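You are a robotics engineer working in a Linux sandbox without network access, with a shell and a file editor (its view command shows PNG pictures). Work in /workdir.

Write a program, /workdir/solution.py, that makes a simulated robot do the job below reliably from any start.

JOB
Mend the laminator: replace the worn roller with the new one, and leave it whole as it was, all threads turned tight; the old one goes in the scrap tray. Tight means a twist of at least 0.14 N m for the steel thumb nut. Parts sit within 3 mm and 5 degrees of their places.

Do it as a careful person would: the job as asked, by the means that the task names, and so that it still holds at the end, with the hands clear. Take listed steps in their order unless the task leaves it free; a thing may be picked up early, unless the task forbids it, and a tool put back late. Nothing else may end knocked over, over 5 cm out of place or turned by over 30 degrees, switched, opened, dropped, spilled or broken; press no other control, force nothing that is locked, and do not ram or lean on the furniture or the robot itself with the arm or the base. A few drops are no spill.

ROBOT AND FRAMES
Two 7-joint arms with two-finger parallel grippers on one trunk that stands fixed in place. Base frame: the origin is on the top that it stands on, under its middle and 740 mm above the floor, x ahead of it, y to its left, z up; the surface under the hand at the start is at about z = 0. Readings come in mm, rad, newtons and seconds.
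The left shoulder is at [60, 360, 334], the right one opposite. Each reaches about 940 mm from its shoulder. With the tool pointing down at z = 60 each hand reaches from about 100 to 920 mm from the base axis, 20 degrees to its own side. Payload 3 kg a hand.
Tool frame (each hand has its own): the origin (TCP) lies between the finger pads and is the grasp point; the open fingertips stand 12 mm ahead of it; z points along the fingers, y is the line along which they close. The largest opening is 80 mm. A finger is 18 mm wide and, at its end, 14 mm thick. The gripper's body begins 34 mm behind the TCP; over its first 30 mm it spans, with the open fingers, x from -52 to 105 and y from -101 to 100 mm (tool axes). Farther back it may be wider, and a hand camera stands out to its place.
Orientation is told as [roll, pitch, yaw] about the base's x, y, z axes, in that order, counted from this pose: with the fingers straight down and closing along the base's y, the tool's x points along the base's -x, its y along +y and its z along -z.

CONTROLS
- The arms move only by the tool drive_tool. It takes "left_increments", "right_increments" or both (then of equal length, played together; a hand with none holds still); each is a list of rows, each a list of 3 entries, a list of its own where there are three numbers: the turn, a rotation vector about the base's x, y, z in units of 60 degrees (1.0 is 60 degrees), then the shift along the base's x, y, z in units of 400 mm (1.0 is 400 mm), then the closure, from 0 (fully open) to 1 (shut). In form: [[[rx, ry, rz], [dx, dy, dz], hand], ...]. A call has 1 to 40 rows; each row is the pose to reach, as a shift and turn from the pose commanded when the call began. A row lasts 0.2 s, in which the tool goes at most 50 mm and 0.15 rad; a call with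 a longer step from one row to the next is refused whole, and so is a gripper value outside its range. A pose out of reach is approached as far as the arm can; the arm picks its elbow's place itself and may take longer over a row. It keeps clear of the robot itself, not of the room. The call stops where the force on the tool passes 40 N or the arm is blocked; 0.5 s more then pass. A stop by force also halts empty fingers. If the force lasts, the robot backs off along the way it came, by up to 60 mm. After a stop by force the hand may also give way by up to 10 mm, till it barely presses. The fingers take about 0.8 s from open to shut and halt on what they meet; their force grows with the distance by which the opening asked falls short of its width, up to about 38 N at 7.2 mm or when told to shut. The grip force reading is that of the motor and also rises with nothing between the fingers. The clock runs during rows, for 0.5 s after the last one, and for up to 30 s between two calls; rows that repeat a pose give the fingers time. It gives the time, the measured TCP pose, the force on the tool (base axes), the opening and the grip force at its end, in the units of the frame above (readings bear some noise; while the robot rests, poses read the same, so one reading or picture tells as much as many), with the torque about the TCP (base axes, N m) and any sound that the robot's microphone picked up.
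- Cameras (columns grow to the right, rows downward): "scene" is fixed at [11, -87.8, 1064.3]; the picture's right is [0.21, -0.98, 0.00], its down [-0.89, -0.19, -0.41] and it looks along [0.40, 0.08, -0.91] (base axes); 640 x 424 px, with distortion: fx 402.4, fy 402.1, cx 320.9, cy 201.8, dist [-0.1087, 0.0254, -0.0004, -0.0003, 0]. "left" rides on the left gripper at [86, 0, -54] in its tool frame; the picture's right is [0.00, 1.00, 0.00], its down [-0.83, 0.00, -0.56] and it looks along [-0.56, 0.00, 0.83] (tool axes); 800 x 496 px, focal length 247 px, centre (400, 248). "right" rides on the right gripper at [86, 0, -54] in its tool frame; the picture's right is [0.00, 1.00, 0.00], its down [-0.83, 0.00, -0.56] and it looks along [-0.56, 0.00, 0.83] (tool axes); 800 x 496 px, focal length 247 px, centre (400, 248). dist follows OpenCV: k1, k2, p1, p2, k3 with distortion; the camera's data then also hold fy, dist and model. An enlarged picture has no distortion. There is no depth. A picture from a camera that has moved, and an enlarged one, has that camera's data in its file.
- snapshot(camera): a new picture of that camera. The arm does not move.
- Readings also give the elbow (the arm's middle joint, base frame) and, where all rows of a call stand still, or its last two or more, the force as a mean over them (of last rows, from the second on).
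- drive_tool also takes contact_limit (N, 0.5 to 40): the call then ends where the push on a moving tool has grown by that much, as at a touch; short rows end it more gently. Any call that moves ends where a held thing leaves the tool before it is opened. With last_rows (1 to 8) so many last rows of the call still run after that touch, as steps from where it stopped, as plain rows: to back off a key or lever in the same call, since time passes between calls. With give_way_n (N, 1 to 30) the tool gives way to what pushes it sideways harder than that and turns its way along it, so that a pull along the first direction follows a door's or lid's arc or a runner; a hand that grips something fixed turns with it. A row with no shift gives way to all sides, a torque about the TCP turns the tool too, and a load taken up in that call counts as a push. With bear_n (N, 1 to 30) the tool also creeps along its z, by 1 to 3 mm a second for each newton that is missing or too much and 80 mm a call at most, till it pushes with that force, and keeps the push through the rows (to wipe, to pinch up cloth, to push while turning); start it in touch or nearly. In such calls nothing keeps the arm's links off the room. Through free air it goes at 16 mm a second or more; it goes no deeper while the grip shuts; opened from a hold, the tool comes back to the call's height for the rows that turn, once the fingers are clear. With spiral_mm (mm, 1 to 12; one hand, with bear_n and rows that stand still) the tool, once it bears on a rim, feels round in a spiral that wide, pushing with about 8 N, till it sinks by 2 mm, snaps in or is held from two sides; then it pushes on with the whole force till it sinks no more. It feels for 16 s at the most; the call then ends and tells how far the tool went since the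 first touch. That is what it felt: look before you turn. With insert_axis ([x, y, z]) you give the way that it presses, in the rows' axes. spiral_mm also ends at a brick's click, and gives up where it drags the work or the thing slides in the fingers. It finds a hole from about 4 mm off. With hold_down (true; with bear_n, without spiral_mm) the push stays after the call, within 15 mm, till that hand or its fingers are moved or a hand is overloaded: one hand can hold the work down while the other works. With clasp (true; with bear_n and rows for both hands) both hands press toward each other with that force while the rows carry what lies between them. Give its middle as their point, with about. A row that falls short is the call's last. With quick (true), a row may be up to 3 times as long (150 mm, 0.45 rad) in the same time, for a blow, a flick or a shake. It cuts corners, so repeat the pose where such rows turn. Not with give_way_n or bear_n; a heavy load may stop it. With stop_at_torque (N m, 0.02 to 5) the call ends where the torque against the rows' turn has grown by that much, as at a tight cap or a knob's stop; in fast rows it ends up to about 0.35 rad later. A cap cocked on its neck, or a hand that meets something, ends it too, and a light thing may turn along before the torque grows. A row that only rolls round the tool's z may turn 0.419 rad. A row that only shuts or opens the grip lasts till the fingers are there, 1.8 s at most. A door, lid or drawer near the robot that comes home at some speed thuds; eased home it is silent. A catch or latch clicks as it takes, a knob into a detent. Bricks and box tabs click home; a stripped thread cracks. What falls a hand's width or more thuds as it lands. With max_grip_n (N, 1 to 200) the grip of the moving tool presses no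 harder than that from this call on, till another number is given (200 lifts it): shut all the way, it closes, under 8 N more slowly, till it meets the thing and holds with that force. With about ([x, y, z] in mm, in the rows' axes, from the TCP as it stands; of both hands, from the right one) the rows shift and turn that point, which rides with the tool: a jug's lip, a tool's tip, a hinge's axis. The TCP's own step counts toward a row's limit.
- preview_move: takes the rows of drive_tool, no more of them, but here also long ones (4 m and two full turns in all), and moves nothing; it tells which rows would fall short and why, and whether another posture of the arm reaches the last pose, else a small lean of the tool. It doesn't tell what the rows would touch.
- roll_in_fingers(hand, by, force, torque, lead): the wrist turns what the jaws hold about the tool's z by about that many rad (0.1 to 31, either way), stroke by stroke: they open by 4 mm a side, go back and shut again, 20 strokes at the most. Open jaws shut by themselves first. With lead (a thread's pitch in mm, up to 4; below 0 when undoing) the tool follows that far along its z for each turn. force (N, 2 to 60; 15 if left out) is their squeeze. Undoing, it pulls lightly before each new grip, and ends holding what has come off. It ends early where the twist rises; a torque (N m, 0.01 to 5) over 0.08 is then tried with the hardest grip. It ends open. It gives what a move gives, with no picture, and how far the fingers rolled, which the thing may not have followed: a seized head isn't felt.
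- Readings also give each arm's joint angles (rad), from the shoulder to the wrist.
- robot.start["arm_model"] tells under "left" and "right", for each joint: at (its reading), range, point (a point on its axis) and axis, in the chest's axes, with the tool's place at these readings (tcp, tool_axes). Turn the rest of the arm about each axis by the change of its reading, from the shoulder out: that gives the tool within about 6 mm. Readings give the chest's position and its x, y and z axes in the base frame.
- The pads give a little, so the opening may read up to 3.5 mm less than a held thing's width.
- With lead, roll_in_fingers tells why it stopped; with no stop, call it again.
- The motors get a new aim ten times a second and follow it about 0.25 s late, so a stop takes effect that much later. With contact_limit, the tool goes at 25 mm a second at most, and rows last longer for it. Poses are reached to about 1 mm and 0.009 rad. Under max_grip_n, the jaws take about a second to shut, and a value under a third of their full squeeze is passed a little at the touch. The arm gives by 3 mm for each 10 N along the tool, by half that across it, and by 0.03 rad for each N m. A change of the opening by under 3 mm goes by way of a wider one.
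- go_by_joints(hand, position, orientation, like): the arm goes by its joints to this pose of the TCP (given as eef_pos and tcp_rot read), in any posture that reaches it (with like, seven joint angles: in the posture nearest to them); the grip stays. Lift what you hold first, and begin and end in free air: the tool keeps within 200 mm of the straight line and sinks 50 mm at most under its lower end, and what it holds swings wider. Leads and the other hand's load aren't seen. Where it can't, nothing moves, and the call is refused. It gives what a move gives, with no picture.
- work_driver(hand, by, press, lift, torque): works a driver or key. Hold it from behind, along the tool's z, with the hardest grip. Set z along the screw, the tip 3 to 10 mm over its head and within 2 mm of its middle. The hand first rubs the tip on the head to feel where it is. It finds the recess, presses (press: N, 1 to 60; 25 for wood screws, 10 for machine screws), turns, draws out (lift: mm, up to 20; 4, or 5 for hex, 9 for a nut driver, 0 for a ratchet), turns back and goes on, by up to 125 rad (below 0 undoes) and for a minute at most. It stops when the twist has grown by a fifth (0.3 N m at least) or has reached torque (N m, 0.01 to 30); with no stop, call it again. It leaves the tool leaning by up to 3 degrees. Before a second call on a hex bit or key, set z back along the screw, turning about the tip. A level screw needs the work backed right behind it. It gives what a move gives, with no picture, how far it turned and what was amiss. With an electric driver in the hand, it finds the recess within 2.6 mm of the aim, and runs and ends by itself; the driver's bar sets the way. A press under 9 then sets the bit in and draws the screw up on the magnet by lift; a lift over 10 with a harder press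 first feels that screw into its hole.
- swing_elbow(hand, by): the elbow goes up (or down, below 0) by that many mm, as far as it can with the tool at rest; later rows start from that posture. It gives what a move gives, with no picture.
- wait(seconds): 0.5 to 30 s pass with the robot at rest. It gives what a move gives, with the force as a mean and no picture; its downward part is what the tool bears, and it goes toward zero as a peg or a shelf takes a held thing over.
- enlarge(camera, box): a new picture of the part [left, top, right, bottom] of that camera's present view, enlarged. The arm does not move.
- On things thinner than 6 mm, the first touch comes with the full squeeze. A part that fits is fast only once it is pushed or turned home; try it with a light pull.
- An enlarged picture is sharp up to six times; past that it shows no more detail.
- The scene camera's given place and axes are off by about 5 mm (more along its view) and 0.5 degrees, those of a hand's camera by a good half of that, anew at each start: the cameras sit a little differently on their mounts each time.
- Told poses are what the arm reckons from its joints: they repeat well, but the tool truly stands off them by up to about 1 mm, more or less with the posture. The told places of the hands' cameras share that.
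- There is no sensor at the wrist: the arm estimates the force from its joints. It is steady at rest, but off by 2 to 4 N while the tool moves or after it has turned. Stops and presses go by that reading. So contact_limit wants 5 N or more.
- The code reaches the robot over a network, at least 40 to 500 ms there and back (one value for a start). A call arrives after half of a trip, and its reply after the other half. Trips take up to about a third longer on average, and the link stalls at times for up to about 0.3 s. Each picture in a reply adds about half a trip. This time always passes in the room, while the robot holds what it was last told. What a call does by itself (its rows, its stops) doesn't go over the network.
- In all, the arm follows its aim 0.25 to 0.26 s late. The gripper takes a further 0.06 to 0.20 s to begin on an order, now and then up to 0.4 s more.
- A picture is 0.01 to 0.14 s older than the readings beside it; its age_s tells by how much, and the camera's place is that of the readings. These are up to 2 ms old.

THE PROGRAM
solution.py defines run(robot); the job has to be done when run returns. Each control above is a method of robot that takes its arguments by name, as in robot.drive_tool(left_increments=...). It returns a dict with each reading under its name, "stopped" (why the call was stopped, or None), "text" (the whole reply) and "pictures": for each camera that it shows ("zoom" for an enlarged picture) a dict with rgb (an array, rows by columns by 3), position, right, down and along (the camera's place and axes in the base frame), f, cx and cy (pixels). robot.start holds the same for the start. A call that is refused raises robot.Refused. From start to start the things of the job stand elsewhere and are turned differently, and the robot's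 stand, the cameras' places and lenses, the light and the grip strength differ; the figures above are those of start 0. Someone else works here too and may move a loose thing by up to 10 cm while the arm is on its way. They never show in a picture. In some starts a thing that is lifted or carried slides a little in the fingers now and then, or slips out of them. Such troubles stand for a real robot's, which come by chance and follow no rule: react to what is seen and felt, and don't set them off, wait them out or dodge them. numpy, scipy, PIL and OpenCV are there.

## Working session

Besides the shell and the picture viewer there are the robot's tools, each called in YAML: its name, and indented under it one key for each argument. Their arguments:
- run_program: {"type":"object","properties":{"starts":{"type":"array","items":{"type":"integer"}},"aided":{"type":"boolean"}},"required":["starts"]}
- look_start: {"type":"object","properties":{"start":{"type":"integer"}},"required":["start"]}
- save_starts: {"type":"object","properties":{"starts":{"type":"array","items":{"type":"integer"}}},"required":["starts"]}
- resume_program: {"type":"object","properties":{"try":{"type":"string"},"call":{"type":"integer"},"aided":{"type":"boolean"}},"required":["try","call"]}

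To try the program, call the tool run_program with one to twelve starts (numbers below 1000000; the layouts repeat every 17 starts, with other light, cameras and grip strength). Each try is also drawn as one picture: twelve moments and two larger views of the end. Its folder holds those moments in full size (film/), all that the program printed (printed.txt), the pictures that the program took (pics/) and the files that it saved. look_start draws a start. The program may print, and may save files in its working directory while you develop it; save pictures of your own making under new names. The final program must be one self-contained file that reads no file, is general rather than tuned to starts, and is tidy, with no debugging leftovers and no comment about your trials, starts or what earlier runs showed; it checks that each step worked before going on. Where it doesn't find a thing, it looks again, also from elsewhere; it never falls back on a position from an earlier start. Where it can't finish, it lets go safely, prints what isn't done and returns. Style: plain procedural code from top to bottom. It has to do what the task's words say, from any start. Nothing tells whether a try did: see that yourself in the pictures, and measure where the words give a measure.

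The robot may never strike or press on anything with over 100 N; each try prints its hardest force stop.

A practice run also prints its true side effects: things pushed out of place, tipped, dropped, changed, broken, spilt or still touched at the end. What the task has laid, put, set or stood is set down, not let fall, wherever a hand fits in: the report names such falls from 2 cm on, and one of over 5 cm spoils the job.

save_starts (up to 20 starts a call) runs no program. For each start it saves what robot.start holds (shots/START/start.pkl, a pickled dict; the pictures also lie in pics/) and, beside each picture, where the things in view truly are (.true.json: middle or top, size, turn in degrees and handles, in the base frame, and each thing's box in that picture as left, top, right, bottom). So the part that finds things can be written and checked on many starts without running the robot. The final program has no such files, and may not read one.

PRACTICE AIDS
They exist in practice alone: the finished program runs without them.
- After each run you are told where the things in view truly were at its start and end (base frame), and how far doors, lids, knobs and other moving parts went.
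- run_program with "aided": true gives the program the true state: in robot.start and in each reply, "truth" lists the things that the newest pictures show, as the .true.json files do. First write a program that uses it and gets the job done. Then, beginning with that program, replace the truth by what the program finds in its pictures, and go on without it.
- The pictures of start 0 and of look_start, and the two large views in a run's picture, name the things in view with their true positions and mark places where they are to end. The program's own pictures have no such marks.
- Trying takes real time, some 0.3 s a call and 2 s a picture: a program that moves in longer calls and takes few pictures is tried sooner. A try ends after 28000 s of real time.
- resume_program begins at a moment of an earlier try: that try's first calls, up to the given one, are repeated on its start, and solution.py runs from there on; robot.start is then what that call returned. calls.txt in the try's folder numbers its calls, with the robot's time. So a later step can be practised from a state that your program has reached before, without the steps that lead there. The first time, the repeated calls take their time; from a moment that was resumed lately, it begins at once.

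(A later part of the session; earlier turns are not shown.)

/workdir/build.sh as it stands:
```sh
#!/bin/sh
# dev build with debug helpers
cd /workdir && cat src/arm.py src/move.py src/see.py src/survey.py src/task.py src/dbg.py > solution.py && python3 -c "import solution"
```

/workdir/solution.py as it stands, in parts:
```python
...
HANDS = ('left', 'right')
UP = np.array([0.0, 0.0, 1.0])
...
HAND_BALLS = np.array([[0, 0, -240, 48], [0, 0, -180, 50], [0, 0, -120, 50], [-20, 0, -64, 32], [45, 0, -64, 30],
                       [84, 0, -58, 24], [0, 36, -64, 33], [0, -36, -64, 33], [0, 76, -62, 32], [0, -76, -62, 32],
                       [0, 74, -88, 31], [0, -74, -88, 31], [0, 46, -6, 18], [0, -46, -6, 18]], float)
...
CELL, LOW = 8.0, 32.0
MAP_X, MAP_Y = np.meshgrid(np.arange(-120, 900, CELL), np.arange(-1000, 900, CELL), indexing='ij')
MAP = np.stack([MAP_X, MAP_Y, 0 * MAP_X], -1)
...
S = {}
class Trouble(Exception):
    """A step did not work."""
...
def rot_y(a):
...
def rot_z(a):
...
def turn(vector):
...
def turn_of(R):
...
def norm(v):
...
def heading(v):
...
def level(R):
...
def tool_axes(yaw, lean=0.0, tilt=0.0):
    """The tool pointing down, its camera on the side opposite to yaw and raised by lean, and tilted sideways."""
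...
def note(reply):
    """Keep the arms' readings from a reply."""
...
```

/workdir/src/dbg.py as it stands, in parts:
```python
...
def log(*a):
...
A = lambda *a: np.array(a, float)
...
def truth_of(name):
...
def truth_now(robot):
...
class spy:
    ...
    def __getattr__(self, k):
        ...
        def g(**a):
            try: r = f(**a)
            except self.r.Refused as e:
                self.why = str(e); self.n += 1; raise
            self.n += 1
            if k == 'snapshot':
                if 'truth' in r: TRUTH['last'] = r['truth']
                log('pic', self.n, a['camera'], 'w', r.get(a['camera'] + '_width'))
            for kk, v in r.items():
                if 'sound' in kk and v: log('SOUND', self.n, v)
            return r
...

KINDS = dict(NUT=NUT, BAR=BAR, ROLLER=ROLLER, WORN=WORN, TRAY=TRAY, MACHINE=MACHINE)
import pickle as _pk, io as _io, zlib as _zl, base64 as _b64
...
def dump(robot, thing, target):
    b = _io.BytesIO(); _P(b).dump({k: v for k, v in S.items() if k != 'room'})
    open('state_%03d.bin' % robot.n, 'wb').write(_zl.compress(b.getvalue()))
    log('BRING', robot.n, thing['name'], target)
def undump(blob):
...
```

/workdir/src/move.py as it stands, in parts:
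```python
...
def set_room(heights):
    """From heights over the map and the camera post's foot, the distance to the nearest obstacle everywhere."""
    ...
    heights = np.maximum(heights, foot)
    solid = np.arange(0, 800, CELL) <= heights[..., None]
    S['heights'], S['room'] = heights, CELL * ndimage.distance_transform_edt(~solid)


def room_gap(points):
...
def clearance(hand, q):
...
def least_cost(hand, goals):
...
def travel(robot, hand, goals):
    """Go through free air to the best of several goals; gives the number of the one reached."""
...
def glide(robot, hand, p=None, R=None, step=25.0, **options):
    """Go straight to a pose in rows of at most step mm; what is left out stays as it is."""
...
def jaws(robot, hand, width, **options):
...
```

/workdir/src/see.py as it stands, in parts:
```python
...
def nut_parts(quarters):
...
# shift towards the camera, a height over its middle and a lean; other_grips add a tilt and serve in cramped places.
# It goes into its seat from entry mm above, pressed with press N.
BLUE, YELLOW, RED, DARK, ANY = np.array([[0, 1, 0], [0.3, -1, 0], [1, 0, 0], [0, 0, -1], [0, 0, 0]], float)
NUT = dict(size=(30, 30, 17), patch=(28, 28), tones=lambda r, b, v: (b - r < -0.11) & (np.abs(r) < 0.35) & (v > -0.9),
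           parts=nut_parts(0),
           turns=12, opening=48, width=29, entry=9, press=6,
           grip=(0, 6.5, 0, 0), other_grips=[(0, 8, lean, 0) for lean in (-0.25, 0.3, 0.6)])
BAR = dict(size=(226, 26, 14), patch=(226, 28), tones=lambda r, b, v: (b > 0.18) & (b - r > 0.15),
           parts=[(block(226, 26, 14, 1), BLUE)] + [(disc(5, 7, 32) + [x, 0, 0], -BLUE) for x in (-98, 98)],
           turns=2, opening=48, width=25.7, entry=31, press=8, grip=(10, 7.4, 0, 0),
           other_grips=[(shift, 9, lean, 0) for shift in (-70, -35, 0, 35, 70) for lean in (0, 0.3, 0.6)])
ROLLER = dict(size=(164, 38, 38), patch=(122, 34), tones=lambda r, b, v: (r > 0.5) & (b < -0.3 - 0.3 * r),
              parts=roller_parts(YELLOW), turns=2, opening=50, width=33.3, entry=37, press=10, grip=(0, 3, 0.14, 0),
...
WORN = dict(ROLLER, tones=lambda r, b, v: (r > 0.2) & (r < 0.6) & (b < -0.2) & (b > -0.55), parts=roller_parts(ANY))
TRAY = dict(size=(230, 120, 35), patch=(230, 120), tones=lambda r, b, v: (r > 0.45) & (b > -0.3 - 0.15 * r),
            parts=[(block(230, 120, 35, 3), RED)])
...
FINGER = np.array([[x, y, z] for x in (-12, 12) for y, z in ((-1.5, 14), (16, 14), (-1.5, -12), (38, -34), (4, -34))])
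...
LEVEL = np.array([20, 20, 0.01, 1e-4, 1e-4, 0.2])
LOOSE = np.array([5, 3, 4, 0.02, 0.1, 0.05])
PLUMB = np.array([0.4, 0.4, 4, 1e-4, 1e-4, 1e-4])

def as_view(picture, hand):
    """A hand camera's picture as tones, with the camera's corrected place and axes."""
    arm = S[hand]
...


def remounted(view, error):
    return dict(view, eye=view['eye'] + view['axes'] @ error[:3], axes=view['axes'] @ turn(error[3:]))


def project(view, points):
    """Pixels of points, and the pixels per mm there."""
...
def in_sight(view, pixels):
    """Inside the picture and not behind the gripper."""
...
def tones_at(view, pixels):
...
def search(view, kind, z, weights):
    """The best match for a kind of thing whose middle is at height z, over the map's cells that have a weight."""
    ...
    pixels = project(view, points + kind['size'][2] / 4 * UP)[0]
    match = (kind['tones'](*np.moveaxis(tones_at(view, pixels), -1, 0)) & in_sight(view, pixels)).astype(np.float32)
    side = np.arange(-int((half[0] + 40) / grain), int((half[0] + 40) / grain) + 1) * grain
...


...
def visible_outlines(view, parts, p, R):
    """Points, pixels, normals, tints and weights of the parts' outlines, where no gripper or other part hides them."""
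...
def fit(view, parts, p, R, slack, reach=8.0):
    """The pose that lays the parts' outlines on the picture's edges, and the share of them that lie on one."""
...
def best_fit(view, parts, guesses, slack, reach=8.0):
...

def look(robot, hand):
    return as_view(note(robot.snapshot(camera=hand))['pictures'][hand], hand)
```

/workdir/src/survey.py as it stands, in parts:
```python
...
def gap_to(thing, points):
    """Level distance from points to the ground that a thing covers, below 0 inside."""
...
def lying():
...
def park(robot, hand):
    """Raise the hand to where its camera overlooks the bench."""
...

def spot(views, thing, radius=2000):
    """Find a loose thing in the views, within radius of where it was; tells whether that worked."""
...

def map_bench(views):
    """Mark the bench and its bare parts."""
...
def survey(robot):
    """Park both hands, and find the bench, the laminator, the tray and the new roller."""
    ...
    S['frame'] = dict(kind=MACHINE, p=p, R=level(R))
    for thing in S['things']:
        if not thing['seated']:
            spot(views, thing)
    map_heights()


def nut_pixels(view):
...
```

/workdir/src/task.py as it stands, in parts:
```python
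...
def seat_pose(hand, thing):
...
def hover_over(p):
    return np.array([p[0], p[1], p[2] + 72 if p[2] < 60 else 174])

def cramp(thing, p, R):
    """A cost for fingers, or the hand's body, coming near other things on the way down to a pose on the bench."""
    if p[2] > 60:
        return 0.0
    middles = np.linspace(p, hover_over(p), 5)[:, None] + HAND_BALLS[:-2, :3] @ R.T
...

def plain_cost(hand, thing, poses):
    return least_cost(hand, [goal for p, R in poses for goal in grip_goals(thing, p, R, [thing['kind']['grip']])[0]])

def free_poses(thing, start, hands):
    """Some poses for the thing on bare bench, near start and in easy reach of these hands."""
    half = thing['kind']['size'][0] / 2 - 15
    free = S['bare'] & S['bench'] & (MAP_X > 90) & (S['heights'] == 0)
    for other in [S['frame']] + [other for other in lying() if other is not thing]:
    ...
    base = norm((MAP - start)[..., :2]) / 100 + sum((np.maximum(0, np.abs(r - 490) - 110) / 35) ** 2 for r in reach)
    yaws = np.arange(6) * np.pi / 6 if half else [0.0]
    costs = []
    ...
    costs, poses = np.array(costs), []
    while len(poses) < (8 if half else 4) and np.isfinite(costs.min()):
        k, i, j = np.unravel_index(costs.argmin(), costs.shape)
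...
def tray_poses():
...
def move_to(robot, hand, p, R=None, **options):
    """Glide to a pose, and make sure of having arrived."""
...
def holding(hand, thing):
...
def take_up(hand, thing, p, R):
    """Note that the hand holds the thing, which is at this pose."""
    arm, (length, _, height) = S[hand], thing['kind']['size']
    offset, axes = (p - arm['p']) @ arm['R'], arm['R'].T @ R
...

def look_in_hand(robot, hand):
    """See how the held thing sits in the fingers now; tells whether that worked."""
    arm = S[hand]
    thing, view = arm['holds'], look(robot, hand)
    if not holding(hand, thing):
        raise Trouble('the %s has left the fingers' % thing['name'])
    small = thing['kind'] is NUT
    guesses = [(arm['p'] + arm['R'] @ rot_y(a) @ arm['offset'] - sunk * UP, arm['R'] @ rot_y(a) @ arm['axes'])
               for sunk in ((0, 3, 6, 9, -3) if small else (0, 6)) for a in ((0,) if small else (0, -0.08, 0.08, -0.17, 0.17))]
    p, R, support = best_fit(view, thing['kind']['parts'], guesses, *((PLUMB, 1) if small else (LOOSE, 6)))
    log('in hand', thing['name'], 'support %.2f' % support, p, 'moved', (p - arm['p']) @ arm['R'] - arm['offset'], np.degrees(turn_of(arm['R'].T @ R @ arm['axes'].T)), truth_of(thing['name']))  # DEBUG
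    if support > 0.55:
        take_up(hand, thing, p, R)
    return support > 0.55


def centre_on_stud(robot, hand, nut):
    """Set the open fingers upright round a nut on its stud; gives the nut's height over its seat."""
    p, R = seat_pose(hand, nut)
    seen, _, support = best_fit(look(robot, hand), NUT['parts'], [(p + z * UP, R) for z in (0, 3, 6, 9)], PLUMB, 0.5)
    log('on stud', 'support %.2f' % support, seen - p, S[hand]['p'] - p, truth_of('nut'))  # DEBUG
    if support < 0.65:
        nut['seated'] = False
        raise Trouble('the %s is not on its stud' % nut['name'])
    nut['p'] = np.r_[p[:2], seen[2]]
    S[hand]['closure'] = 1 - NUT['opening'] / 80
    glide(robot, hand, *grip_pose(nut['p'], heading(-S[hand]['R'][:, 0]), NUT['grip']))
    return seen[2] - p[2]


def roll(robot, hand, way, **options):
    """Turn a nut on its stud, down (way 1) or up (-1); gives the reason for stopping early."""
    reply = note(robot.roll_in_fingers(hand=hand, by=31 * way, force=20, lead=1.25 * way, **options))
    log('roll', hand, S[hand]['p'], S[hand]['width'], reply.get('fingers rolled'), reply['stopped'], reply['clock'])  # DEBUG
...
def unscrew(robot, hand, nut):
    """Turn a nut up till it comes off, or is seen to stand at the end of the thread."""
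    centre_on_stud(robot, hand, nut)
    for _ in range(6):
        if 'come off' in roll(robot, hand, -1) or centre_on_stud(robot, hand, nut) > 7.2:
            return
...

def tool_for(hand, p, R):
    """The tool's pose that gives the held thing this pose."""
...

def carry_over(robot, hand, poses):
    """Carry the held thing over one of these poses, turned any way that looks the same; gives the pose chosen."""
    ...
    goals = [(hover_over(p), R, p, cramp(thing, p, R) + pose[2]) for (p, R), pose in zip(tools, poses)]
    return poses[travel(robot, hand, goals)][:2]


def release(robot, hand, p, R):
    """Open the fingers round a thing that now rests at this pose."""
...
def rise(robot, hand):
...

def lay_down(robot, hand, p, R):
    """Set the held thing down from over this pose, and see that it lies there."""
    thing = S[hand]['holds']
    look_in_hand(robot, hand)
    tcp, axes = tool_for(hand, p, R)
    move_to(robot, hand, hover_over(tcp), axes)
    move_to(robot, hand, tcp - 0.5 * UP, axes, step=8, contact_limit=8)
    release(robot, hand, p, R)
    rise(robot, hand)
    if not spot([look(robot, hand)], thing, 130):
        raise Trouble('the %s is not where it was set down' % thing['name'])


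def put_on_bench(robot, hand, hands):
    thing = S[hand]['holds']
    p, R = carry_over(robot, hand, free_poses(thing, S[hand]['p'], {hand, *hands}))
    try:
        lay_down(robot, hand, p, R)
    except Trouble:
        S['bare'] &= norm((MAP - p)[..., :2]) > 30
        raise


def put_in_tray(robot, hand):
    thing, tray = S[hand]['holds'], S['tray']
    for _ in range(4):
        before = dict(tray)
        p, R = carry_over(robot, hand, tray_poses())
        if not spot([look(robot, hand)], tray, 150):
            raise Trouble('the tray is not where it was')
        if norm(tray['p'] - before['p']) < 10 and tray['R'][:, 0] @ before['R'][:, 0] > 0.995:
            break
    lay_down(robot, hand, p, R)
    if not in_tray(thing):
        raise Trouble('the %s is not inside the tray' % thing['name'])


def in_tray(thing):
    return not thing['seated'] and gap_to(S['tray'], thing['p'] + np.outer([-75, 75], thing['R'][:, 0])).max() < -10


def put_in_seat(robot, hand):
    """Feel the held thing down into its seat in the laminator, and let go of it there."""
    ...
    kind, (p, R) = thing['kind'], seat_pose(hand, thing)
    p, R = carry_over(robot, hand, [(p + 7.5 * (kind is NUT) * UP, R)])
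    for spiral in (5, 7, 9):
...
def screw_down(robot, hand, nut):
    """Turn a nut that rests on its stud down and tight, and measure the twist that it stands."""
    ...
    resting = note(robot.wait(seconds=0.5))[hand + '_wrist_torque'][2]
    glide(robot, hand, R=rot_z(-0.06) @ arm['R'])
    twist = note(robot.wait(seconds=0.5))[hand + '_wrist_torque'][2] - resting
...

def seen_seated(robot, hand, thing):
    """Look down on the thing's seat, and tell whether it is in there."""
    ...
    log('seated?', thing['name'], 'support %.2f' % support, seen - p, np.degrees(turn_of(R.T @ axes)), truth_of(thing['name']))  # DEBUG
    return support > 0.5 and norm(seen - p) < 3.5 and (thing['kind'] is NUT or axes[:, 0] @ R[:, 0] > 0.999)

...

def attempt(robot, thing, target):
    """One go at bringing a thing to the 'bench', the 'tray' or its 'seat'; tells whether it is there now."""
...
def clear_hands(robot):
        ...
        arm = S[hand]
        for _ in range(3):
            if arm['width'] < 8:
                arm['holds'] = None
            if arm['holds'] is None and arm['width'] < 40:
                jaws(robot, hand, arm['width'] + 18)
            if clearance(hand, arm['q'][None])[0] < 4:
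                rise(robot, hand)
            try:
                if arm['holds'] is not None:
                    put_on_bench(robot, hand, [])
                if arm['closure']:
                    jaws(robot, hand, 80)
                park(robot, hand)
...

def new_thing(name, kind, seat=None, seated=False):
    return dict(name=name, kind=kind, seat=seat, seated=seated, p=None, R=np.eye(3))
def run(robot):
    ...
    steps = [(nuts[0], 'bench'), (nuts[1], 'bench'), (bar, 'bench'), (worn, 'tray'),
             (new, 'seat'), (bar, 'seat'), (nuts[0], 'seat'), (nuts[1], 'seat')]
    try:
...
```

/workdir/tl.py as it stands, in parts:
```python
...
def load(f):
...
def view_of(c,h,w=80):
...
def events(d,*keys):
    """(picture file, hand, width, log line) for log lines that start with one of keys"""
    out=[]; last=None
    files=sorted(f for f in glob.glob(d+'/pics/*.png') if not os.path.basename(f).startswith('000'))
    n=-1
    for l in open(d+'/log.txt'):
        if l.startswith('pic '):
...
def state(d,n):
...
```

```bash
cd /workdir && python3 - <<'EOF'
def sub(s, old, new):
    assert s.count(old) == 1, (s.count(old), old)
    return s.replace(old, new)
def between(s, a, b, new):
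    i = s.index(a); j = s.index(b, i)
    return s[:i] + new + s[j:]

# ---- move
s = open('src/move.py').read()
s = sub(s, "solid = np.arange(0, 800, CELL) <= heights[..., None]", "solid = (np.arange(0, 800, CELL) <= heights[..., None]) & (heights[..., None] > 0)")
open('src/move.py', 'w').write(s)

# ---- see
s = open('src/see.py').read()
s = between(s, "NUT = dict(", "BAR = dict(", '''NUT = dict(size=(30, 30, 17), patch=(28, 28), tones=lambda r, b, v: (b - r < -0.11) & (np.abs(r) < 0.35) & (v > -0.9),
           parts=nut_parts(0), quarters=0, turns=12, opening=48, width=29, entry=9, press=6,
           grip=(0, 6.5, 0, 0), other_grips=[(0, 8, lean, 0) for lean in (-0.55, -0.25, 0.3, 0.6, 0.85)])
NUTS = (NUT,
        dict(NUT, size=(17, 30, 30), parts=nut_parts(1), quarters=1, turns=1, grip=(8.5, 2.5, -0.6, 0),
             other_grips=[(0, 2.5, lean, 0) for lean in (-0.55, -0.25, 0, 0.3, 0.6, 0.85)]),
        dict(NUT, parts=nut_parts(2), quarters=2, grip=(2.5, 8.5, -0.6, 0),
             other_grips=[(0, 8, lean, 0) for lean in (-0.25, 0, 0.3, 0.6, 0.85)]))
''')
s = sub(s, "# It goes into its seat from entry mm above, pressed with press N.\n", "# It goes into its seat from entry mm above, pressed with press N. NUTS are a nut upright, on its rim and on its head.\n")
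s = sub(s, "LOOSE = np", "FREE = np.array([30, 30, 30, 0.2, 0.3, 0.3])\nLOOSE = np")
s = between(s, "def as_view(", "def remounted(", '''def as_view(picture, hand, past_load=True):
    """A hand camera's picture as tones, with the camera's corrected place and axes, and what the hand leaves open."""
    arm = S[hand]
    axes = np.array([picture[k] for k in ('right', 'down', 'along')], float).T
    light = np.log(cv2.GaussianBlur(picture['rgb'].astype(np.float32), (0, 0), 0.8) + 10)
    tones = light @ np.array([[1, 0, 1 / 3], [-1, -1, 1 / 3], [0, 1, 1 / 3]], np.float32) - arm['bench_tones']
    view = remounted(dict(eye=np.array(picture['position'], float), axes=axes, f=picture['f'], tones=tones, hand=hand,
                          centre=np.array([picture['cx'], picture['cy']], float)), arm['mount'])
    view['open'] = np.zeros(tones.shape[:2], np.uint8)
    view['open'][3:int(np.clip(project(view, arm['p'] + arm['R'] @ [22, 0, -33])[0][1], 3, len(tones) - 3)), 3:-3] = 1
    covers = [(FINGER + [0, arm['width'] / 2, 0]) * [1, side, 1] for side in (-1, 1)]
    if past_load and arm['holds'] is not None:
        covers += [arm['offset'] + 1.05 * corners @ arm['axes'].T for corners, _ in arm['holds']['kind']['parts']]
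    for corners in covers:
        pixels = project(view, arm['p'] + corners @ arm['R'].T)[0]
        cv2.fillConvexPoly(view['open'], cv2.convexHull(pixels.round().astype(np.int32)), 0)
    return view


''')
s = sub(s, "match = (kind['tones'](*np.moveaxis(tones_at(view, pixels), -1, 0)) & in_sight(view, pixels)).astype(np.float32)",
           "match = np.where(in_sight(view, pixels), kind['tones'](*np.moveaxis(tones_at(view, pixels), -1, 0)), np.float32(0.2))")
s = s[:s.index("def look(robot")] + '''def look(robot, hand, past_load=True):
    return as_view(note(robot.snapshot(camera=hand))['pictures'][hand], hand, past_load)


def enlarged(robot, view, p, radius):
    """An enlarged view of a ball round p, or the same view if that would gain little."""
    (pixel, scale), size = project(view, p), np.array(view['open'].shape[::-1])
    factor = min(6, 3 / scale, size[1] / (2 * radius * scale))
    if factor < 1.5:
        return view
    corner = np.clip(pixel - size / factor / 2, 0, size - size / factor)
    box = np.r_[corner, corner + size / factor].astype(int).tolist()
    return as_view(robot.enlarge(camera=view['hand'], box=box)['pictures']['zoom'], view['hand'])
'''
open('src/see.py', 'w').write(s)

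# ---- survey
s = open('src/survey.py').read()
s = between(s, "def spot(", "def map_bench(", '''def rest_height(kind, p):
    """Height of the middle of a thing that lies level at p, on the bench or in the tray."""
    return kind['size'][2] / 2 + 4 * (kind is not TRAY and S['tray']['p'] is not None and gap_to(S['tray'], p) < 0)


def towards(view, p, z):
    """The point at height z on the line of sight through p."""
    return view['eye'] + (p - view['eye']) * (z - view['eye'][2]) / (p[2] - view['eye'][2])


def glimpses(views, thing, radius):
    """Views and rough poses that show the thing's tones: first on open bench, then on top of other things."""
    kind, weights = thing['kind'], 1.0 * S['bench']
    low = last = kind['size'][2] / 2
    if thing['p'] is not None:
        far, last = norm((MAP - thing['p'])[..., :2]), thing['p'][2]
        weights *= (far < radius) * (1 - 0.15 * np.minimum(far / 150, 1))
    clear = np.ones(MAP_X.shape, bool)
    if last < low + 5 and (kind is WORN or 'quarters' in kind):
        clear = S['heights'] == 0
        for other in [S['frame']] + lying():
            if other is not thing and other['kind'] is not TRAY:
                clear &= gap_to(other, MAP) > 8
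    on_top = gap_to(S['frame'], MAP) < 20
    untried = [weights.copy() for _ in views]
    for z, where in ((last, clear), (low + 100, on_top), (low, 1), (low + 100, on_top), (low + 35, 1), (low, 1)):
        found = [search(view, kind, z, left * where) for view, left in zip(views, untried)]
        for k in np.argsort([-score for score, _, _ in found]):
            score, p, R = found[k]
            if score > 0.2:
                untried[k] *= norm((MAP - p)[..., :2]) > 24
                log('glimpse', thing['name'], views[k]['hand'], 'score %.2f' % score, p, np.degrees(heading(R[:, 0])).round())  # DEBUG
                yield views[k], p, R


def level_guesses(view, thing, p, R):
    """Ways in which a thing seen towards p may lie level on the bench: (kind, place, axes)."""
    guesses = [(kind, towards(view, p, rest_height(kind, p)), R @ rot_z(k * np.pi / 6))
               for kind in (NUTS if 'quarters' in thing['kind'] else [thing['kind']])
               for k in range(12 if kind.get('turns') == 1 else 1)]
    if thing['p'] is not None and norm(thing['p'] - p) < 60 and lies_level(thing):
        guesses.insert(0, (thing['kind'], thing['p'], thing['R']))
    return guesses


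def odd_guesses(view, thing, p, R):
    """Ways in which a thing seen towards p may lie on other things or lean on them."""
    kind = thing['kind']
    guesses = [(kind, thing['p'], thing['R'])] if thing['p'] is not None and norm(thing['p'] - p) < 60 else []
    if 'quarters' in kind:
        return guesses + [(NUTS[quarters], p, rot_z(2 * np.pi * k / count) @ rot_y(pitch)) for quarters, pitch, count in
                          ((0, 0, 1), (0, -0.6, 6), (1, 0, 10), (2, 0.6, 6), (2, 0, 1)) for k in range(count)]
    heights = kind['size'][2] / 2 + np.arange(0, min(121, view['eye'][2] - 60), 40)
    ones, others = ([towards(view, p + x * R[:, 0], z) for z in heights] for x in np.array([-0.5, 0.5]) * kind['size'][0])
    return guesses + [(kind, (a + b) / 2, rot_z(heading(b - a)) @ rot_y(-np.arcsin((b - a)[2] / norm(b - a))))
                      for a in ones for b in others]


def best_guess(view, guesses, slack):
    """Fit all guesses, and give the support, kind and pose of the one that explains most edges."""
    found = [(kind,) + fit(view, kind['parts'], p, R, slack, 12) for kind, p, R in guesses]
    kind, p, R, support = max(found, key=lambda f: (f[2 + 1] - 0.5) * len(visible_outlines(view, f[0]['parts'], *f[1:3])[0])
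                              if 'quarters' in f[0] else f[3])
    if 'quarters' not in kind:
        return support, kind, p, level(R) @ rot_y(-np.arcsin(R[2, 0]))
    axis = R @ rot_y(-kind['quarters'] * np.pi / 2)[:, 2]
    angle = np.arccos(np.clip(axis[2], -1, 1))
    quarters = round(angle / (np.pi / 2))
    pitch = quarters * np.pi / 2 - angle
    return support, NUTS[quarters], p, rot_z(heading(-axis)) @ rot_y(pitch * (abs(pitch) > 0.15))


def lies_level(thing):
    return abs(thing['R'][2, 0]) < 0.05 and thing['p'][2] < thing['kind']['size'][2] / 2 + 5


def spot(robot, views, thing, radius=2000, exactly=True):
    """Find a loose thing in the views, within radius of where it was; tells whether that worked."""
    for view, p, R in glimpses(views, thing, radius):
        if not exactly and thing['p'] is not None and norm(p - thing['p']) < 10 and (
                'quarters' in thing['kind'] or abs(R[:, 0] @ thing['R'][:, 0]) > 0.995):
            return True
        view = enlarged(robot, view, p, max(thing['kind']['size']) / 2 + 30)
        best = best_guess(view, level_guesses(view, thing, p, R), LEVEL)
        log('level', thing['name'], 'support %.2f' % best[0], best[1].get('quarters'), best[2], np.degrees(heading(best[3][:, 0])).round(1), truth_of(thing['name']))  # DEBUG
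        if best[0] < 0.8 and thing['kind'] is not TRAY:
            odd = best_guess(view, odd_guesses(view, thing, p, R), FREE)
            log('odd', thing['name'], 'support %.2f' % odd[0], odd[1].get('quarters'), odd[2], np.degrees([heading(odd[3][:, 0]), np.arcsin(odd[3][2, 0])]).round(1))  # DEBUG
            if odd[0] > best[0] + 0.1 and -6 < odd[2][2] - odd[1]['size'][2] / 2 < 135:
                best = odd
        support, kind, p, R = best
        taken = [other['p'] for other in S['things'] if other is not thing and other['p'] is not None
                 and TRAY is not other['kind'] and abs(max(other['kind']['size']) - max(kind['size'])) < 10]
        if support > 0.6 and all(norm(p - q) > 22 for q in taken):
            reverse = kind.get('turns', 2) == 2 and R[:, 0] @ thing['R'][:, 0] < 0
            thing.update(kind=kind, p=p, R=R @ rot_z(np.pi * reverse))
            return True
    log('no spot', thing['name'], truth_of(thing['name']))  # DEBUG
    return False


def find(robot, thing):
    """Bring all loose things up to date from the parked cameras, and look from elsewhere if this one is missing."""
    views = [look(robot, hand) for hand in HANDS]
    for other in lying():
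        if other is not thing:
            spot(robot, views, other, 200, exactly=False)
    if thing['seated'] or spot(robot, views, thing):
        return
    middle = S['frame']['p'] if thing['p'] is None else thing['p']
    places = [middle * [1, 1, 0] + [x, y, 330] for x, y in ((0, 0), (-120, 150), (-120, -150), (60, 300), (60, -300))]
    for place in places + [np.array([200.0, y, 330]) for y in (0, 560, -560)]:
        hand = min(HANDS, key=lambda h: abs(norm(place - S[h]['shoulder']) - 480))
        goals = [(place, tool_axes(yaw, 0.45), None, 0) for yaw in np.arange(6) * np.pi / 3]
        if np.isfinite(least_cost(hand, goals)):
            travel(robot, hand, goals)
            found = spot(robot, [look(robot, hand)], thing)
            park(robot, hand)
            if found:
                return
    raise Trouble('the %s is not to be seen' % thing['name'])


''')
s = s.replace("f[2 + 1]", "f[3]")
s = sub(s, '''    for thing in S['things']:
        if not thing['seated']:
            spot(views, thing)
''', '''    for thing in S['things']:
        if thing['seated']:
            thing.update(p=p + level(R) @ thing['seat'], R=level(R))
        else:
            spot(robot, views, thing)
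''')
open('src/survey.py', 'w').write(s)

# ---- task
s = open('src/task.py').read()
s = sub(s, "p[2] + 72 if p[2] < 60 else 174", "p[2] + 72 if p[2] < 40 else 174")
s = between(s, "    if p[2] > 60:\n        return 0.0", "def plain_cost(", '''    cost = 15 * sum(norm(p - q) < 10 and abs(R[:, 1] @ across) > 0.96 for q, across in S['blocked'])
    if p[2] > 60:
        return cost
    middles = np.linspace(p, hover_over(p), 5)[:, None] + HAND_BALLS[:-2, :3] @ R.T
    tips = p + np.outer([-1, 1], R[:, 1]) * (thing['kind']['opening'] / 2 + 7)
    body, fingers = room_gap(middles), np.inf
    for other in [dict(S['frame'], p=S['frame']['p'] * [1, 1, 0])] + [other for other in lying() if other is not thing]:
        top = other['p'][2] + other['kind']['size'][2] / 2
        body = np.minimum(body, np.hypot(gap_to(other, middles).clip(0), (middles[..., 2] - top).clip(0)))
        if top > p[2] - 16:
            gaps = gap_to(other, tips)
            fingers = min(fingers, (np.abs(gaps) if other['kind'] is TRAY else gaps).min())
    body = (body - HAND_BALLS[:-2, 3]).min()
    return np.inf if body < 2 else cost + 0.5 * max(0, 12 - body) + min(40, 0.4 * max(0, 18 - fingers) ** 2)


def grip_pose(p, R, grip):
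    shift, height, lean, tilt = grip
    return p + R @ turn([tilt, 0, 0]) @ [-shift, 0, height], R @ tool_axes(0, lean, tilt)


def grip_goals(thing, p, R, any_grip):
    """Goals over a thing lying at this pose from which it can be gripped, and for each its turn and its grip."""
    kind, goals, used = thing['kind'], [], []
    for grip in [kind['grip']] + any_grip * kind['other_grips']:
        oddness = np.abs(np.subtract(grip, kind['grip'])) @ [0.08, 0, 8, 0] + 10 * ('quarters' in kind and grip != kind['grip'])
        turns = kind['turns'] if grip == kind['grip'] else max(2, kind['turns'])
        for yaw in 2 * np.pi * np.arange(turns) / turns:
            tcp, axes = grip_pose(p, R @ rot_z(yaw), grip)
            cost = oddness + 14 * abs(axes[2, 1]) + cramp(thing, tcp, axes)
            if cost < (55 if any_grip else 25):
                goals.append((hover_over(tcp), axes, tcp, cost))
                used.append((yaw, grip))
    return goals, used


''')
s = sub(s, "grip_goals(thing, p, R, [thing['kind']['grip']])[0]])", "grip_goals(thing, p, R, False)[0]])")
s = sub(s, "half = thing['kind']['size'][0] / 2 - 15\n", "half = max(thing['kind']['size']) / 2 - 15\n")
s = sub(s, "yaws = np.arange(6) * np.pi / 6 if half else [0.0]", "yaws = np.arange(12 // thing['kind']['turns']) * np.pi / 6")
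s = sub(s, "while len(poses) < (8 if half else 4) and", "while len(poses) < 4 + len(yaws) and")
s = sub(s, '''    arm, (length, _, height) = S[hand], thing['kind']['size']''', '''    arm, (length, _, height) = S[hand], thing['kind']['size']''')
s = between(s, "def look_in_hand(", "def roll(", '''def look_in_hand(robot, hand):
    """See how the held thing sits in the fingers now; tells whether that worked."""
    arm = S[hand]
    thing, view = arm['holds'], look(robot, hand, past_load=False)
    if arm['width'] < 8:
        raise Trouble('the %s has left the fingers' % thing['name'])
    small = 'quarters' in thing['kind']
    for angles in [[0]] if small else [[0], [-0.08, 0.08, -0.17, 0.17]]:
        guesses = [(arm['p'] + arm['R'] @ rot_y(a) @ arm['offset'] - sunk * UP, arm['R'] @ rot_y(a) @ arm['axes'])
                   for sunk in ((0, 3, 6, 9, -3) if small else (0, 6)) for a in angles]
        p, R, support = best_fit(view, thing['kind']['parts'], guesses, *((PLUMB, 1) if small else (LOOSE, 6)))
        log('in hand', thing['name'], 'support %.2f' % support, p, 'moved', (p - arm['p']) @ arm['R'] - arm['offset'], np.degrees(turn_of(arm['R'].T @ R @ arm['axes'].T)), truth_of(thing['name']))  # DEBUG
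        if support > 0.7 and holding(hand, thing):
            take_up(hand, thing, p, R)
            return True
    return False


def centre_on_stud(robot, hand, nut):
    """Set the open fingers upright round a nut on its stud; gives the nut's height over its seat."""
    p, R = seat_pose(hand, nut)
    seen, _, support = best_fit(look(robot, hand), NUT['parts'], [(p + z * UP, R) for z in (0, 3, 6, 9)], PLUMB, 0.5)
    log('on stud', 'support %.2f' % support, seen - p, S[hand]['p'] - p, truth_of('nut'))  # DEBUG
    if support < 0.65:
        nut['seated'] = False
        raise Trouble('the %s is not on its stud' % nut['name'])
    nut['p'] = np.r_[p[:2], seen[2]]
    S[hand]['closure'] = 1 - NUT['opening'] / 80
    glide(robot, hand, *grip_pose(nut['p'], level(-S[hand]['R']), NUT['grip']))
    return seen[2] - p[2]


''')
s = between(s, "    for _ in range(6):\n        if 'come off'", "def tool_for(", '''    for call in range(6):
        if 'come off' in roll(robot, hand, -1) or (centre_on_stud(robot, hand, nut) > 6.8 and call > 1):
            return
    raise Trouble('the %s does not follow the turning' % nut['name'])


def come_to_grip(robot, hand, thing, any_grip):
    """Bring the open fingers down round a thing, watching that it stays where it is; gives the grip."""
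    if thing['seated']:
        thing['p'], thing['R'] = seat_pose(hand, thing)
    for _ in range(5):
        before = dict(thing)
        goals, used = grip_goals(thing, thing['p'], thing['R'], any_grip)
        yaw, grip = used[travel(robot, hand, goals)]
        if not thing['seated'] and not spot(robot, [look(robot, hand)], thing, 130):
            raise Trouble('the %s is not where it was' % thing['name'])
        if thing['kind']['turns'] > 2 and thing['R'][:, 2] @ before['R'][:, 2] > 0.98:
            thing['R'] = before['R']
        if thing['kind'] is before['kind'] and stayed(thing, before):
            break
    else:
        raise Trouble('the %s does not lie still' % thing['name'])
    p, R = grip_pose(thing['p'], thing['R'] @ rot_z(yaw), grip)
    S[hand]['closure'] = 1 - thing['kind']['opening'] / 80
    move_to(robot, hand, hover_over(p), R)
    glide(robot, hand, p, R, step=10, contact_limit=12)
    if norm(S[hand]['p'] - p) > 3.5:
        S['blocked'] += [] if thing['seated'] else [(p, R[:, 1])]
        raise Trouble('the fingers did not get down round the %s' % thing['name'])
    if not thing['seated']:
        slack = LEVEL if lies_level(thing) else LOOSE
        seen, _, support = fit(look(robot, hand), thing['kind']['parts'], thing['p'], thing['R'], slack, 6)
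        log('at grip', thing['name'], 'support %.2f' % support, seen, seen - thing['p'], truth_of(thing['name']))  # DEBUG
        if support < 0.45 or norm(seen - thing['p']) > 5:
            raise Trouble('the %s is not between the fingers' % thing['name'])
    return grip


def stayed(thing, before):
    return norm(thing['p'] - before['p']) < 10 and thing['R'][:, 0] @ before['R'][:, 0] > 0.995


def pick_up(robot, hand, thing, any_grip):
    """Take a thing and lift it; tells whether that was with its plain grip."""
    arm = S[hand]
    grip = come_to_grip(robot, hand, thing, any_grip)
    offset = (thing['p'] - arm['p']) @ arm['R'] * [1, 0, 1]
    axes = tool_axes(0, *grip[2:]).T if thing['kind']['turns'] > 2 else arm['R'].T @ thing['R']
    if thing['kind'] is NUT and thing['seated']:
        unscrew(robot, hand, thing)
    jaws(robot, hand, 0, max_grip_n=200)
    if not holding(hand, thing):
        raise Trouble('the fingers did not get the %s' % thing['name'])
    top = hover_over(arm['p'])
    move_to(robot, hand, arm['p'] + 8 * UP, step=4, contact_limit=15)
    take_up(hand, thing, arm['p'] + arm['R'] @ offset, arm['R'] @ axes)
    chaos(robot, hand, 'lift')  # DEBUG
    move_to(robot, hand, top, step=8)
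    chaos(robot, hand, 'top')  # DEBUG
    return grip == thing['kind']['grip']


''')
s = between(s, "def carry_over(", "def release(", '''def carry_over(robot, hand, poses, costs):
    """Carry the held thing over one of these poses, turned any way that looks the same; gives the pose chosen."""
    thing = S[hand]['holds']
    turns = thing['kind']['turns']
    poses = [(p, R @ rot_z(2 * np.pi * k / turns), cost + k * costs[-1])
             for (p, R), cost in zip(poses, costs) for k in range(turns)]
    tools = [tool_for(hand, p, R) for p, R, _ in poses]
    goals = [(hover_over(p), R, p, cramp(thing, p, R) + pose[2]) for (p, R), pose in zip(tools, poses)]
    return poses[travel(robot, hand, goals)][:2]


''').replace("def carry_over(robot, hand, poses, costs):", "def carry_over(robot, hand, poses, reversing=0):").replace('''cost + k * costs[-1])
             for (p, R), cost in zip(poses, costs) for k in range(turns)]''', '''0.3 * rank + reversing * k)
             for rank, (p, R) in enumerate(poses) for k in range(turns)]''').replace("    return poses[travel(robot, hand, goals)][:2]", "    chosen = poses[travel(robot, hand, goals)][:2]\n    chaos(robot, hand, 'over')  # DEBUG\n    return chosen")
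s = between(s, "def lay_down(", "def in_tray(", '''def lay_down(robot, hand, p, R):
    """Set the held thing down from over this pose, and see that it lies there."""
    thing = S[hand]['holds']
    seen = look_in_hand(robot, hand)
    tcp, axes = tool_for(hand, p, R)
    move_to(robot, hand, hover_over(tcp), axes)
    glide(robot, hand, tcp - 0.5 * UP, axes, step=8, contact_limit=8)
    if S[hand]['width'] < 8 or norm(S[hand]['p'] - tcp) > (8 if seen else 20):
        raise Trouble('the %s was not brought down' % thing['name'])
    release(robot, hand, p, R)
    rise(robot, hand)
    if not spot(robot, [look(robot, hand)], thing, 130):
        raise Trouble('the %s is not where it was set down' % thing['name'])


def put_on_bench(robot, hand, taker):
    """Lay the held thing on bare bench, where the taker can get it with its plain grip."""
    thing = S[hand]['holds']
    poses = free_poses(thing, S[hand]['p'], {hand, taker})
    p, R = carry_over(robot, hand, [pose for pose in poses if plain_cost(taker, thing, [pose]) < 12] or poses)
    try:
        lay_down(robot, hand, p, R)
    except Trouble:
        S['bare'] &= norm((MAP - p)[..., :2]) > 30
        raise


def on_bench(thing):
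    """Whether the thing lies the right way up on the bench itself."""
    return (not thing['seated'] and lies_level(thing) and not thing['kind'].get('quarters')
            and gap_to(S['tray'], thing['p']) > 0 and gap_to(S['frame'], thing['p']) > 0)


def put_in_tray(robot, hand):
    thing, tray = S[hand]['holds'], S['tray']
    for _ in range(4):
        before = dict(tray)
        p, R = carry_over(robot, hand, tray_poses())
        if not spot(robot, [look(robot, hand)], tray, 150):
            raise Trouble('the tray is not where it was')
        if stayed(tray, before):
            break
    else:
        raise Trouble('the tray does not stand still')
    lay_down(robot, hand, p, R)
    if not in_tray(thing):
        raise Trouble('the %s is not inside the tray' % thing['name'])


''')
s = sub(s, "    return not thing['seated'] and gap_to(S['tray'], thing['p'] + np.outer([-75, 75], thing['R'][:, 0])).max() < -10",
           "    ends = thing['p'] + np.outer([-75, 75], thing['R'][:, 0])\n    return not thing['seated'] and gap_to(S['tray'], ends).max() < -10 and ends[:, 2].max() < 38")
s = sub(s, "[(p + 7.5 * (kind is NUT) * UP, R)])", "[(p + 7.5 * (kind is NUT) * UP, R)], 6 * (kind is BAR))")
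s = between(s, "    glide(robot, hand, R=rot_z(-0.06)", "def seen_seated(", '''    for _ in range(3):
        glide(robot, hand, R=rot_z(-0.05) @ arm['R'])
        twist = note(robot.wait(seconds=0.5))[hand + '_wrist_torque'][2] - resting
        log('twist', resting, twist, arm['p'])  # DEBUG
        if twist > 0.3:
            break
    jaws(robot, hand, NUT['opening'])
    if twist < 0.2:
        raise Trouble('the %s stands a twist of only %.2f N m' % (nut['name'], twist))


''')
s = sub(s, "norm(seen - p) < 3.5 and (thing['kind'] is NUT or axes[:, 0] @ R[:, 0] > 0.999)", "norm(seen - p) < 4.5 and (thing['kind'] is NUT or axes[:, 0] @ R[:, 0] > 0.997)")
s = between(s, "def attempt(", "def new_thing(", '''def choose_hands(thing, target):
    """The hand to take the thing, the hand that reaches its target best, and whether it must be laid down between."""
    here, there = {}, {}
    for hand in HANDS:
        pose = seat_pose(hand, thing) if thing['seated'] else (thing['p'], thing['R'])
        goals = [] if target == 'bench' else tray_poses() if target == 'tray' else [seat_pose(hand, thing)]
        upright = dict(thing, kind=NUT) if 'quarters' in thing['kind'] else thing
        here[hand] = S[hand]['mishaps'] + plain_cost(hand, thing, [pose])
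        there[hand] = S[hand]['mishaps'] + plain_cost(hand, upright, goals) if goals else 0
    hand, taker = min(HANDS, key=lambda h: here[h] + there[h]), min(HANDS, key=there.get)
    log('STEP', thing['name'], target, A(*here.values()), A(*there.values()), hand)  # DEBUG
    relay = here[hand] > 25 + S[hand]['mishaps'] or there[hand] > there[taker] + 12 or not (thing['seated'] or on_bench(thing))
    if relay and not thing['seated']:
        goals = grip_goals(thing, thing['p'], thing['R'], True)[0]
        hand = min(HANDS, key=lambda h: S[h]['mishaps'] + least_cost(h, goals))
    elif relay:
        hand = min(HANDS, key=here.get)
    return hand, hand if target == 'bench' else taker, relay


def attempt(robot, thing, target):
    """One go at bringing a thing to the 'bench', the 'tray' or its 'seat'; tells whether it is there now."""
    if S['tray']['p'] is None:
        find(robot, S['tray'])
    find(robot, thing)
    if (target == 'bench' and on_bench(thing)) or (target == 'tray' and in_tray(thing)):
        return True
    hand, taker, relay = choose_hands(thing, target)
    S[hand]['mishaps'] += 3
    plain = pick_up(robot, hand, thing, relay and not thing['seated'])
    quarters = thing['kind'].get('quarters')
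    if quarters and plain:
        thing['kind'] = NUTS[quarters - 1]
        S[hand]['axes'] = S[hand]['axes'] @ rot_y(-1.5)
    if relay or quarters or target == 'bench':
        put_on_bench(robot, hand, taker)
    elif target == 'tray':
        put_in_tray(robot, hand)
    else:
        put_in_seat(robot, hand)
        if thing['kind'] is NUT:
            screw_down(robot, hand, thing)
        rise(robot, hand)
        if not seen_seated(robot, hand, thing):
            thing['seated'] = thing['kind'] is NUT
            raise Trouble('the %s does not sit in its place' % thing['name'])
    S[hand]['mishaps'] -= 3
    return on_bench(thing) if target == 'bench' else in_tray(thing) if target == 'tray' else thing['seated']


def let_go(robot, hand):
    """Lower the held thing straight down till it rests, and open the fingers."""
    arm = S[hand]
    glide(robot, hand, arm['p'] * [1, 1, 0] + 12 * UP, step=10, contact_limit=8)
    release(robot, hand, arm['p'] + arm['R'] @ arm['offset'], arm['R'] @ arm['axes'])
    rise(robot, hand)


def clear_hands(robot):
    """Set down what a hand still holds, and park both."""
    note(robot.wait(seconds=0.5))
    for hand in HANDS:
        arm = S[hand]
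        for tries_left in (4, 3, 2, 1, 0):
            if arm['holds'] is not None and arm['width'] < 8:
                arm['holds']['p'] = arm['p'] * [1, 1, 0] + arm['holds']['kind']['size'][2] / 2 * UP
                arm['holds'] = None
            if arm['holds'] is not None and tries_left < 2:
                let_go(robot, hand)
            if arm['holds'] is None and arm['closure'] == 1:
                jaws(robot, hand, arm['width'] + 18)
            if arm['p'][2] < hover_over(arm['p'])[2] - 5 and (arm['closure'] or clearance(hand, arm['q'][None])[0] < 4):
                rise(robot, hand)
            try:
                if arm['holds'] is not None:
                    put_on_bench(robot, hand, hand)
                if arm['closure']:
                    jaws(robot, hand, 80)
                park(robot, hand)
                break
            except Trouble as trouble:
                print('While clearing the hands:', trouble)


def bring(robot, thing, target):
    """Go on trying till the thing is at its target, with both hands parked."""
    S['blocked'], troubles = [], 0
    for hand in HANDS:
        S[hand]['mishaps'] = 0
    for _ in range(20):
        dump(robot, thing, target)  # DEBUG
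        try:
            done = attempt(robot, thing, target)
        except Trouble as trouble:
            print('Trying again:', trouble)
            log('TROUBLE', trouble, truth_now(robot))  # DEBUG
            done, troubles = False, troubles + 1
        clear_hands(robot)
        if done:
            return
        if troubles > 8:
            break
    raise Trouble('the %s could not be brought to the %s' % (thing['name'], target))


''')
s = sub(s, "(nuts[0], 'seat'), (nuts[1], 'seat')]", "(nuts[0], 'seat'), (nuts[1], 'seat'), (worn, 'tray')]")
open('src/task.py', 'w').write(s)

s = open('src/dbg.py').read()
s = sub(s, "            if k == 'snapshot':", "            if k == 'enlarge': log('pic', self.n, 'zoom', 'w', None, a['camera'])\n            if k == 'snapshot':")
s = sub(s, "KINDS = dict(NUT=NUT,", "KINDS = dict(NUT=NUT, RIM=NUTS[1], HEAD=NUTS[2],")
s += '''
CHAOS = dict(p=0.0, done=set(), rng=None)
def chaos(robot, hand, stage):
    arm = S[hand]
    if not CHAOS['p'] or arm['holds'] is None: return
    if CHAOS['rng'] is None: CHAOS['rng'] = np.random.default_rng(int(robot.start['pictures']['scene']['rgb'].sum()))
    rng = CHAOS['rng']
    if CHAOS.get('step') in CHAOS['done'] or rng.random() > CHAOS['p'] * dict(lift=0.2, top=0.5, over=0.8)[stage]: return
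    CHAOS['done'].add(CHAOS.get('step'))
    a = rng.uniform(0, 2 * np.pi)
    d = A(0, 0, rng.uniform(20, 45)) if stage == 'lift' else A(np.cos(a), np.sin(a), 0) * rng.uniform(10, 90)
    spin = 0 if stage == 'lift' else rng.uniform(-0.4, 0.4)
    w = 1 - (arm['width'] + 12) / 80
    rows = [[[0, 0, spin * k / 6], (d * k / 6 / 400).tolist(), 1 if k < 2 else w] for k in range(1, 7)]
    note(robot.drive_tool(**{hand + '_increments': rows}))
    note(robot.wait(seconds=1))
    glide(robot, hand, arm['p'] + 15 * UP)
    jaws(robot, hand, 0)
    log('CHAOS', stage, arm['holds']['name'], arm['p'], arm['width'])
    raise Trouble('CHAOS %s %s' % (stage, arm['holds']['name']))
'''
s = sub(s, "    log('BRING', robot.n, thing['name'], target)", "    log('BRING', robot.n, thing['name'], target); CHAOS['step'] = (thing['name'], target)")
open('src/dbg.py', 'w').write(s)
EOF
./build.sh && python3 -m pyflakes solution.py 2>&1 | head
```

```text
python3.13: No module named pyflakes
```

```bash
cd /workdir && python3 - <<'EOF'
s=open('src/task.py').read()
s=s.replace("dict(S['frame'], p=S['frame']['p'] * [1, 1, 0])","dict(S['frame'], p=S['frame']['p'] - 94 * UP)")
open('src/task.py','w').write(s)
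EOF
cat > t24.py <<'EOF'
from tl import *
def log(*a): print('   ',*[str(x)[:90] for x in a])
class Fake:
    def __init__(s,cs): s.cs=cs
    def enlarge(s,camera,box):
        c=s.cs[camera]; k=800/(box[2]-box[0])
        M=np.array([[k,0,-k*box[0]],[0,k,-k*box[1]]])
        return dict(pictures=dict(zoom=dict(c,rgb=cv2.warpAffine(c['rgb'],M,(800,496),flags=cv2.INTER_CUBIC),f=c['f']*k,cx=(c['cx']-box[0])*k,cy=(c['cy']-box[1])*k)))
d='runs/025_start34'
E=[l.strip() for l in open(d+'/log.txt') if l.startswith(('BRING',))]; print(E)
for n,name in ((int(E[3].split()[1]),'bar'),(int(E[4].split()[1]),'bar'),(int(E[2].split()[1]),'first')):
    state(d,n); S['blocked']=[]
    for t in S['things']:
        if t['p'] is None: t['p']=S['frame']['p']+S['frame']['R']@t['seat']
    ev=[e for e in events(d,'pic ','BRING %d'%n)]
    files=sorted(f for f in glob.glob(d+'/pics/*.png') if not os.path.basename(f).startswith('000'))
    i=files.index(ev[0][0]); cs={h:load(f) for h,f in zip(HANDS,files[i+1:i+3])}
    vs=[view_of(cs[h],h) for h in HANDS]
    t=thing(name); t['p'][2]=t['kind']['size'][2]/2; t0=time.time()
    print(name, spot(Fake(cs),vs,t),t['p'],time.time()-t0)
    for h in HANDS: S[h]['mishaps']=0
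    t0=time.time(); print(choose_hands(t,'seat'),time.time()-t0)
for q in (1,2):
    t['kind']=NUTS[q]; t['p'][2]=NUTS[q]['size'][2]/2
    t0=time.time(); print(choose_hands(t,'seat'),time.time()-t0, [round(g[3],1) for g in grip_goals(t,t['p'],t['R'],False)[0]])
    P=free_poses(t,t['p'],{'left'}); print(len(P),[round(plain_cost('left',t,[x]),1) for x in P])
EOF
./build.sh; OMP_NUM_THREADS=1 python3 t24.py
```

```text
['BRING 46 first nut bench', 'BRING 79 second nut bench', 'BRING 103 second nut bench', 'BRING 130 bar bench', 'BRING 150 bar bench', 'BRING 153 worn roller tray', 'BRING 181 worn roller tray', 'BRING 205 worn roller tray', 'BRING 229 worn roller tray', 'BRING 253 worn roller tray', 'BRING 277 worn roller tray']
bar True [319.91 -69.87 116.24] 2.527616500854492
('left', 'left', False) 0.033647775650024414
bar True [322.01 -76.31 103.35] 4.595285892486572
('left', 'left', True) 0.3116767406463623
first True [385.13 136.23   8.5 ] 1.2347886562347412
('right', 'left', False) 0.18606925010681152
('right', 'left', np.True_) 0.18236541748046875 []
16 [np.float64(inf), np.float64(inf), np.float64(inf), np.float64(inf), np.float64(inf), np.float64(inf), np.float64(0.4), np.float64(0.6), np.float64(1.1), np.float64(6.8), np.float64(inf), np.float64(inf), np.float64(4.6), np.float64(2.6), np.float64(3.1), np.float64(3.6)]
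('left', 'left', True) 0.5443506240844727 [np.float64(3.1), np.float64(0.0), np.float64(0.0), np.float64(0.0), np.float64(2.7)]
5 [np.float64(0.5), np.float64(0.5), np.float64(1.8), np.float64(0.5), np.float64(0.4)]
```

```bash
cd /workdir && ./build.sh && echo "CHAOS['p'] = 0.7" >> solution.py
```

```text
(no output)
```

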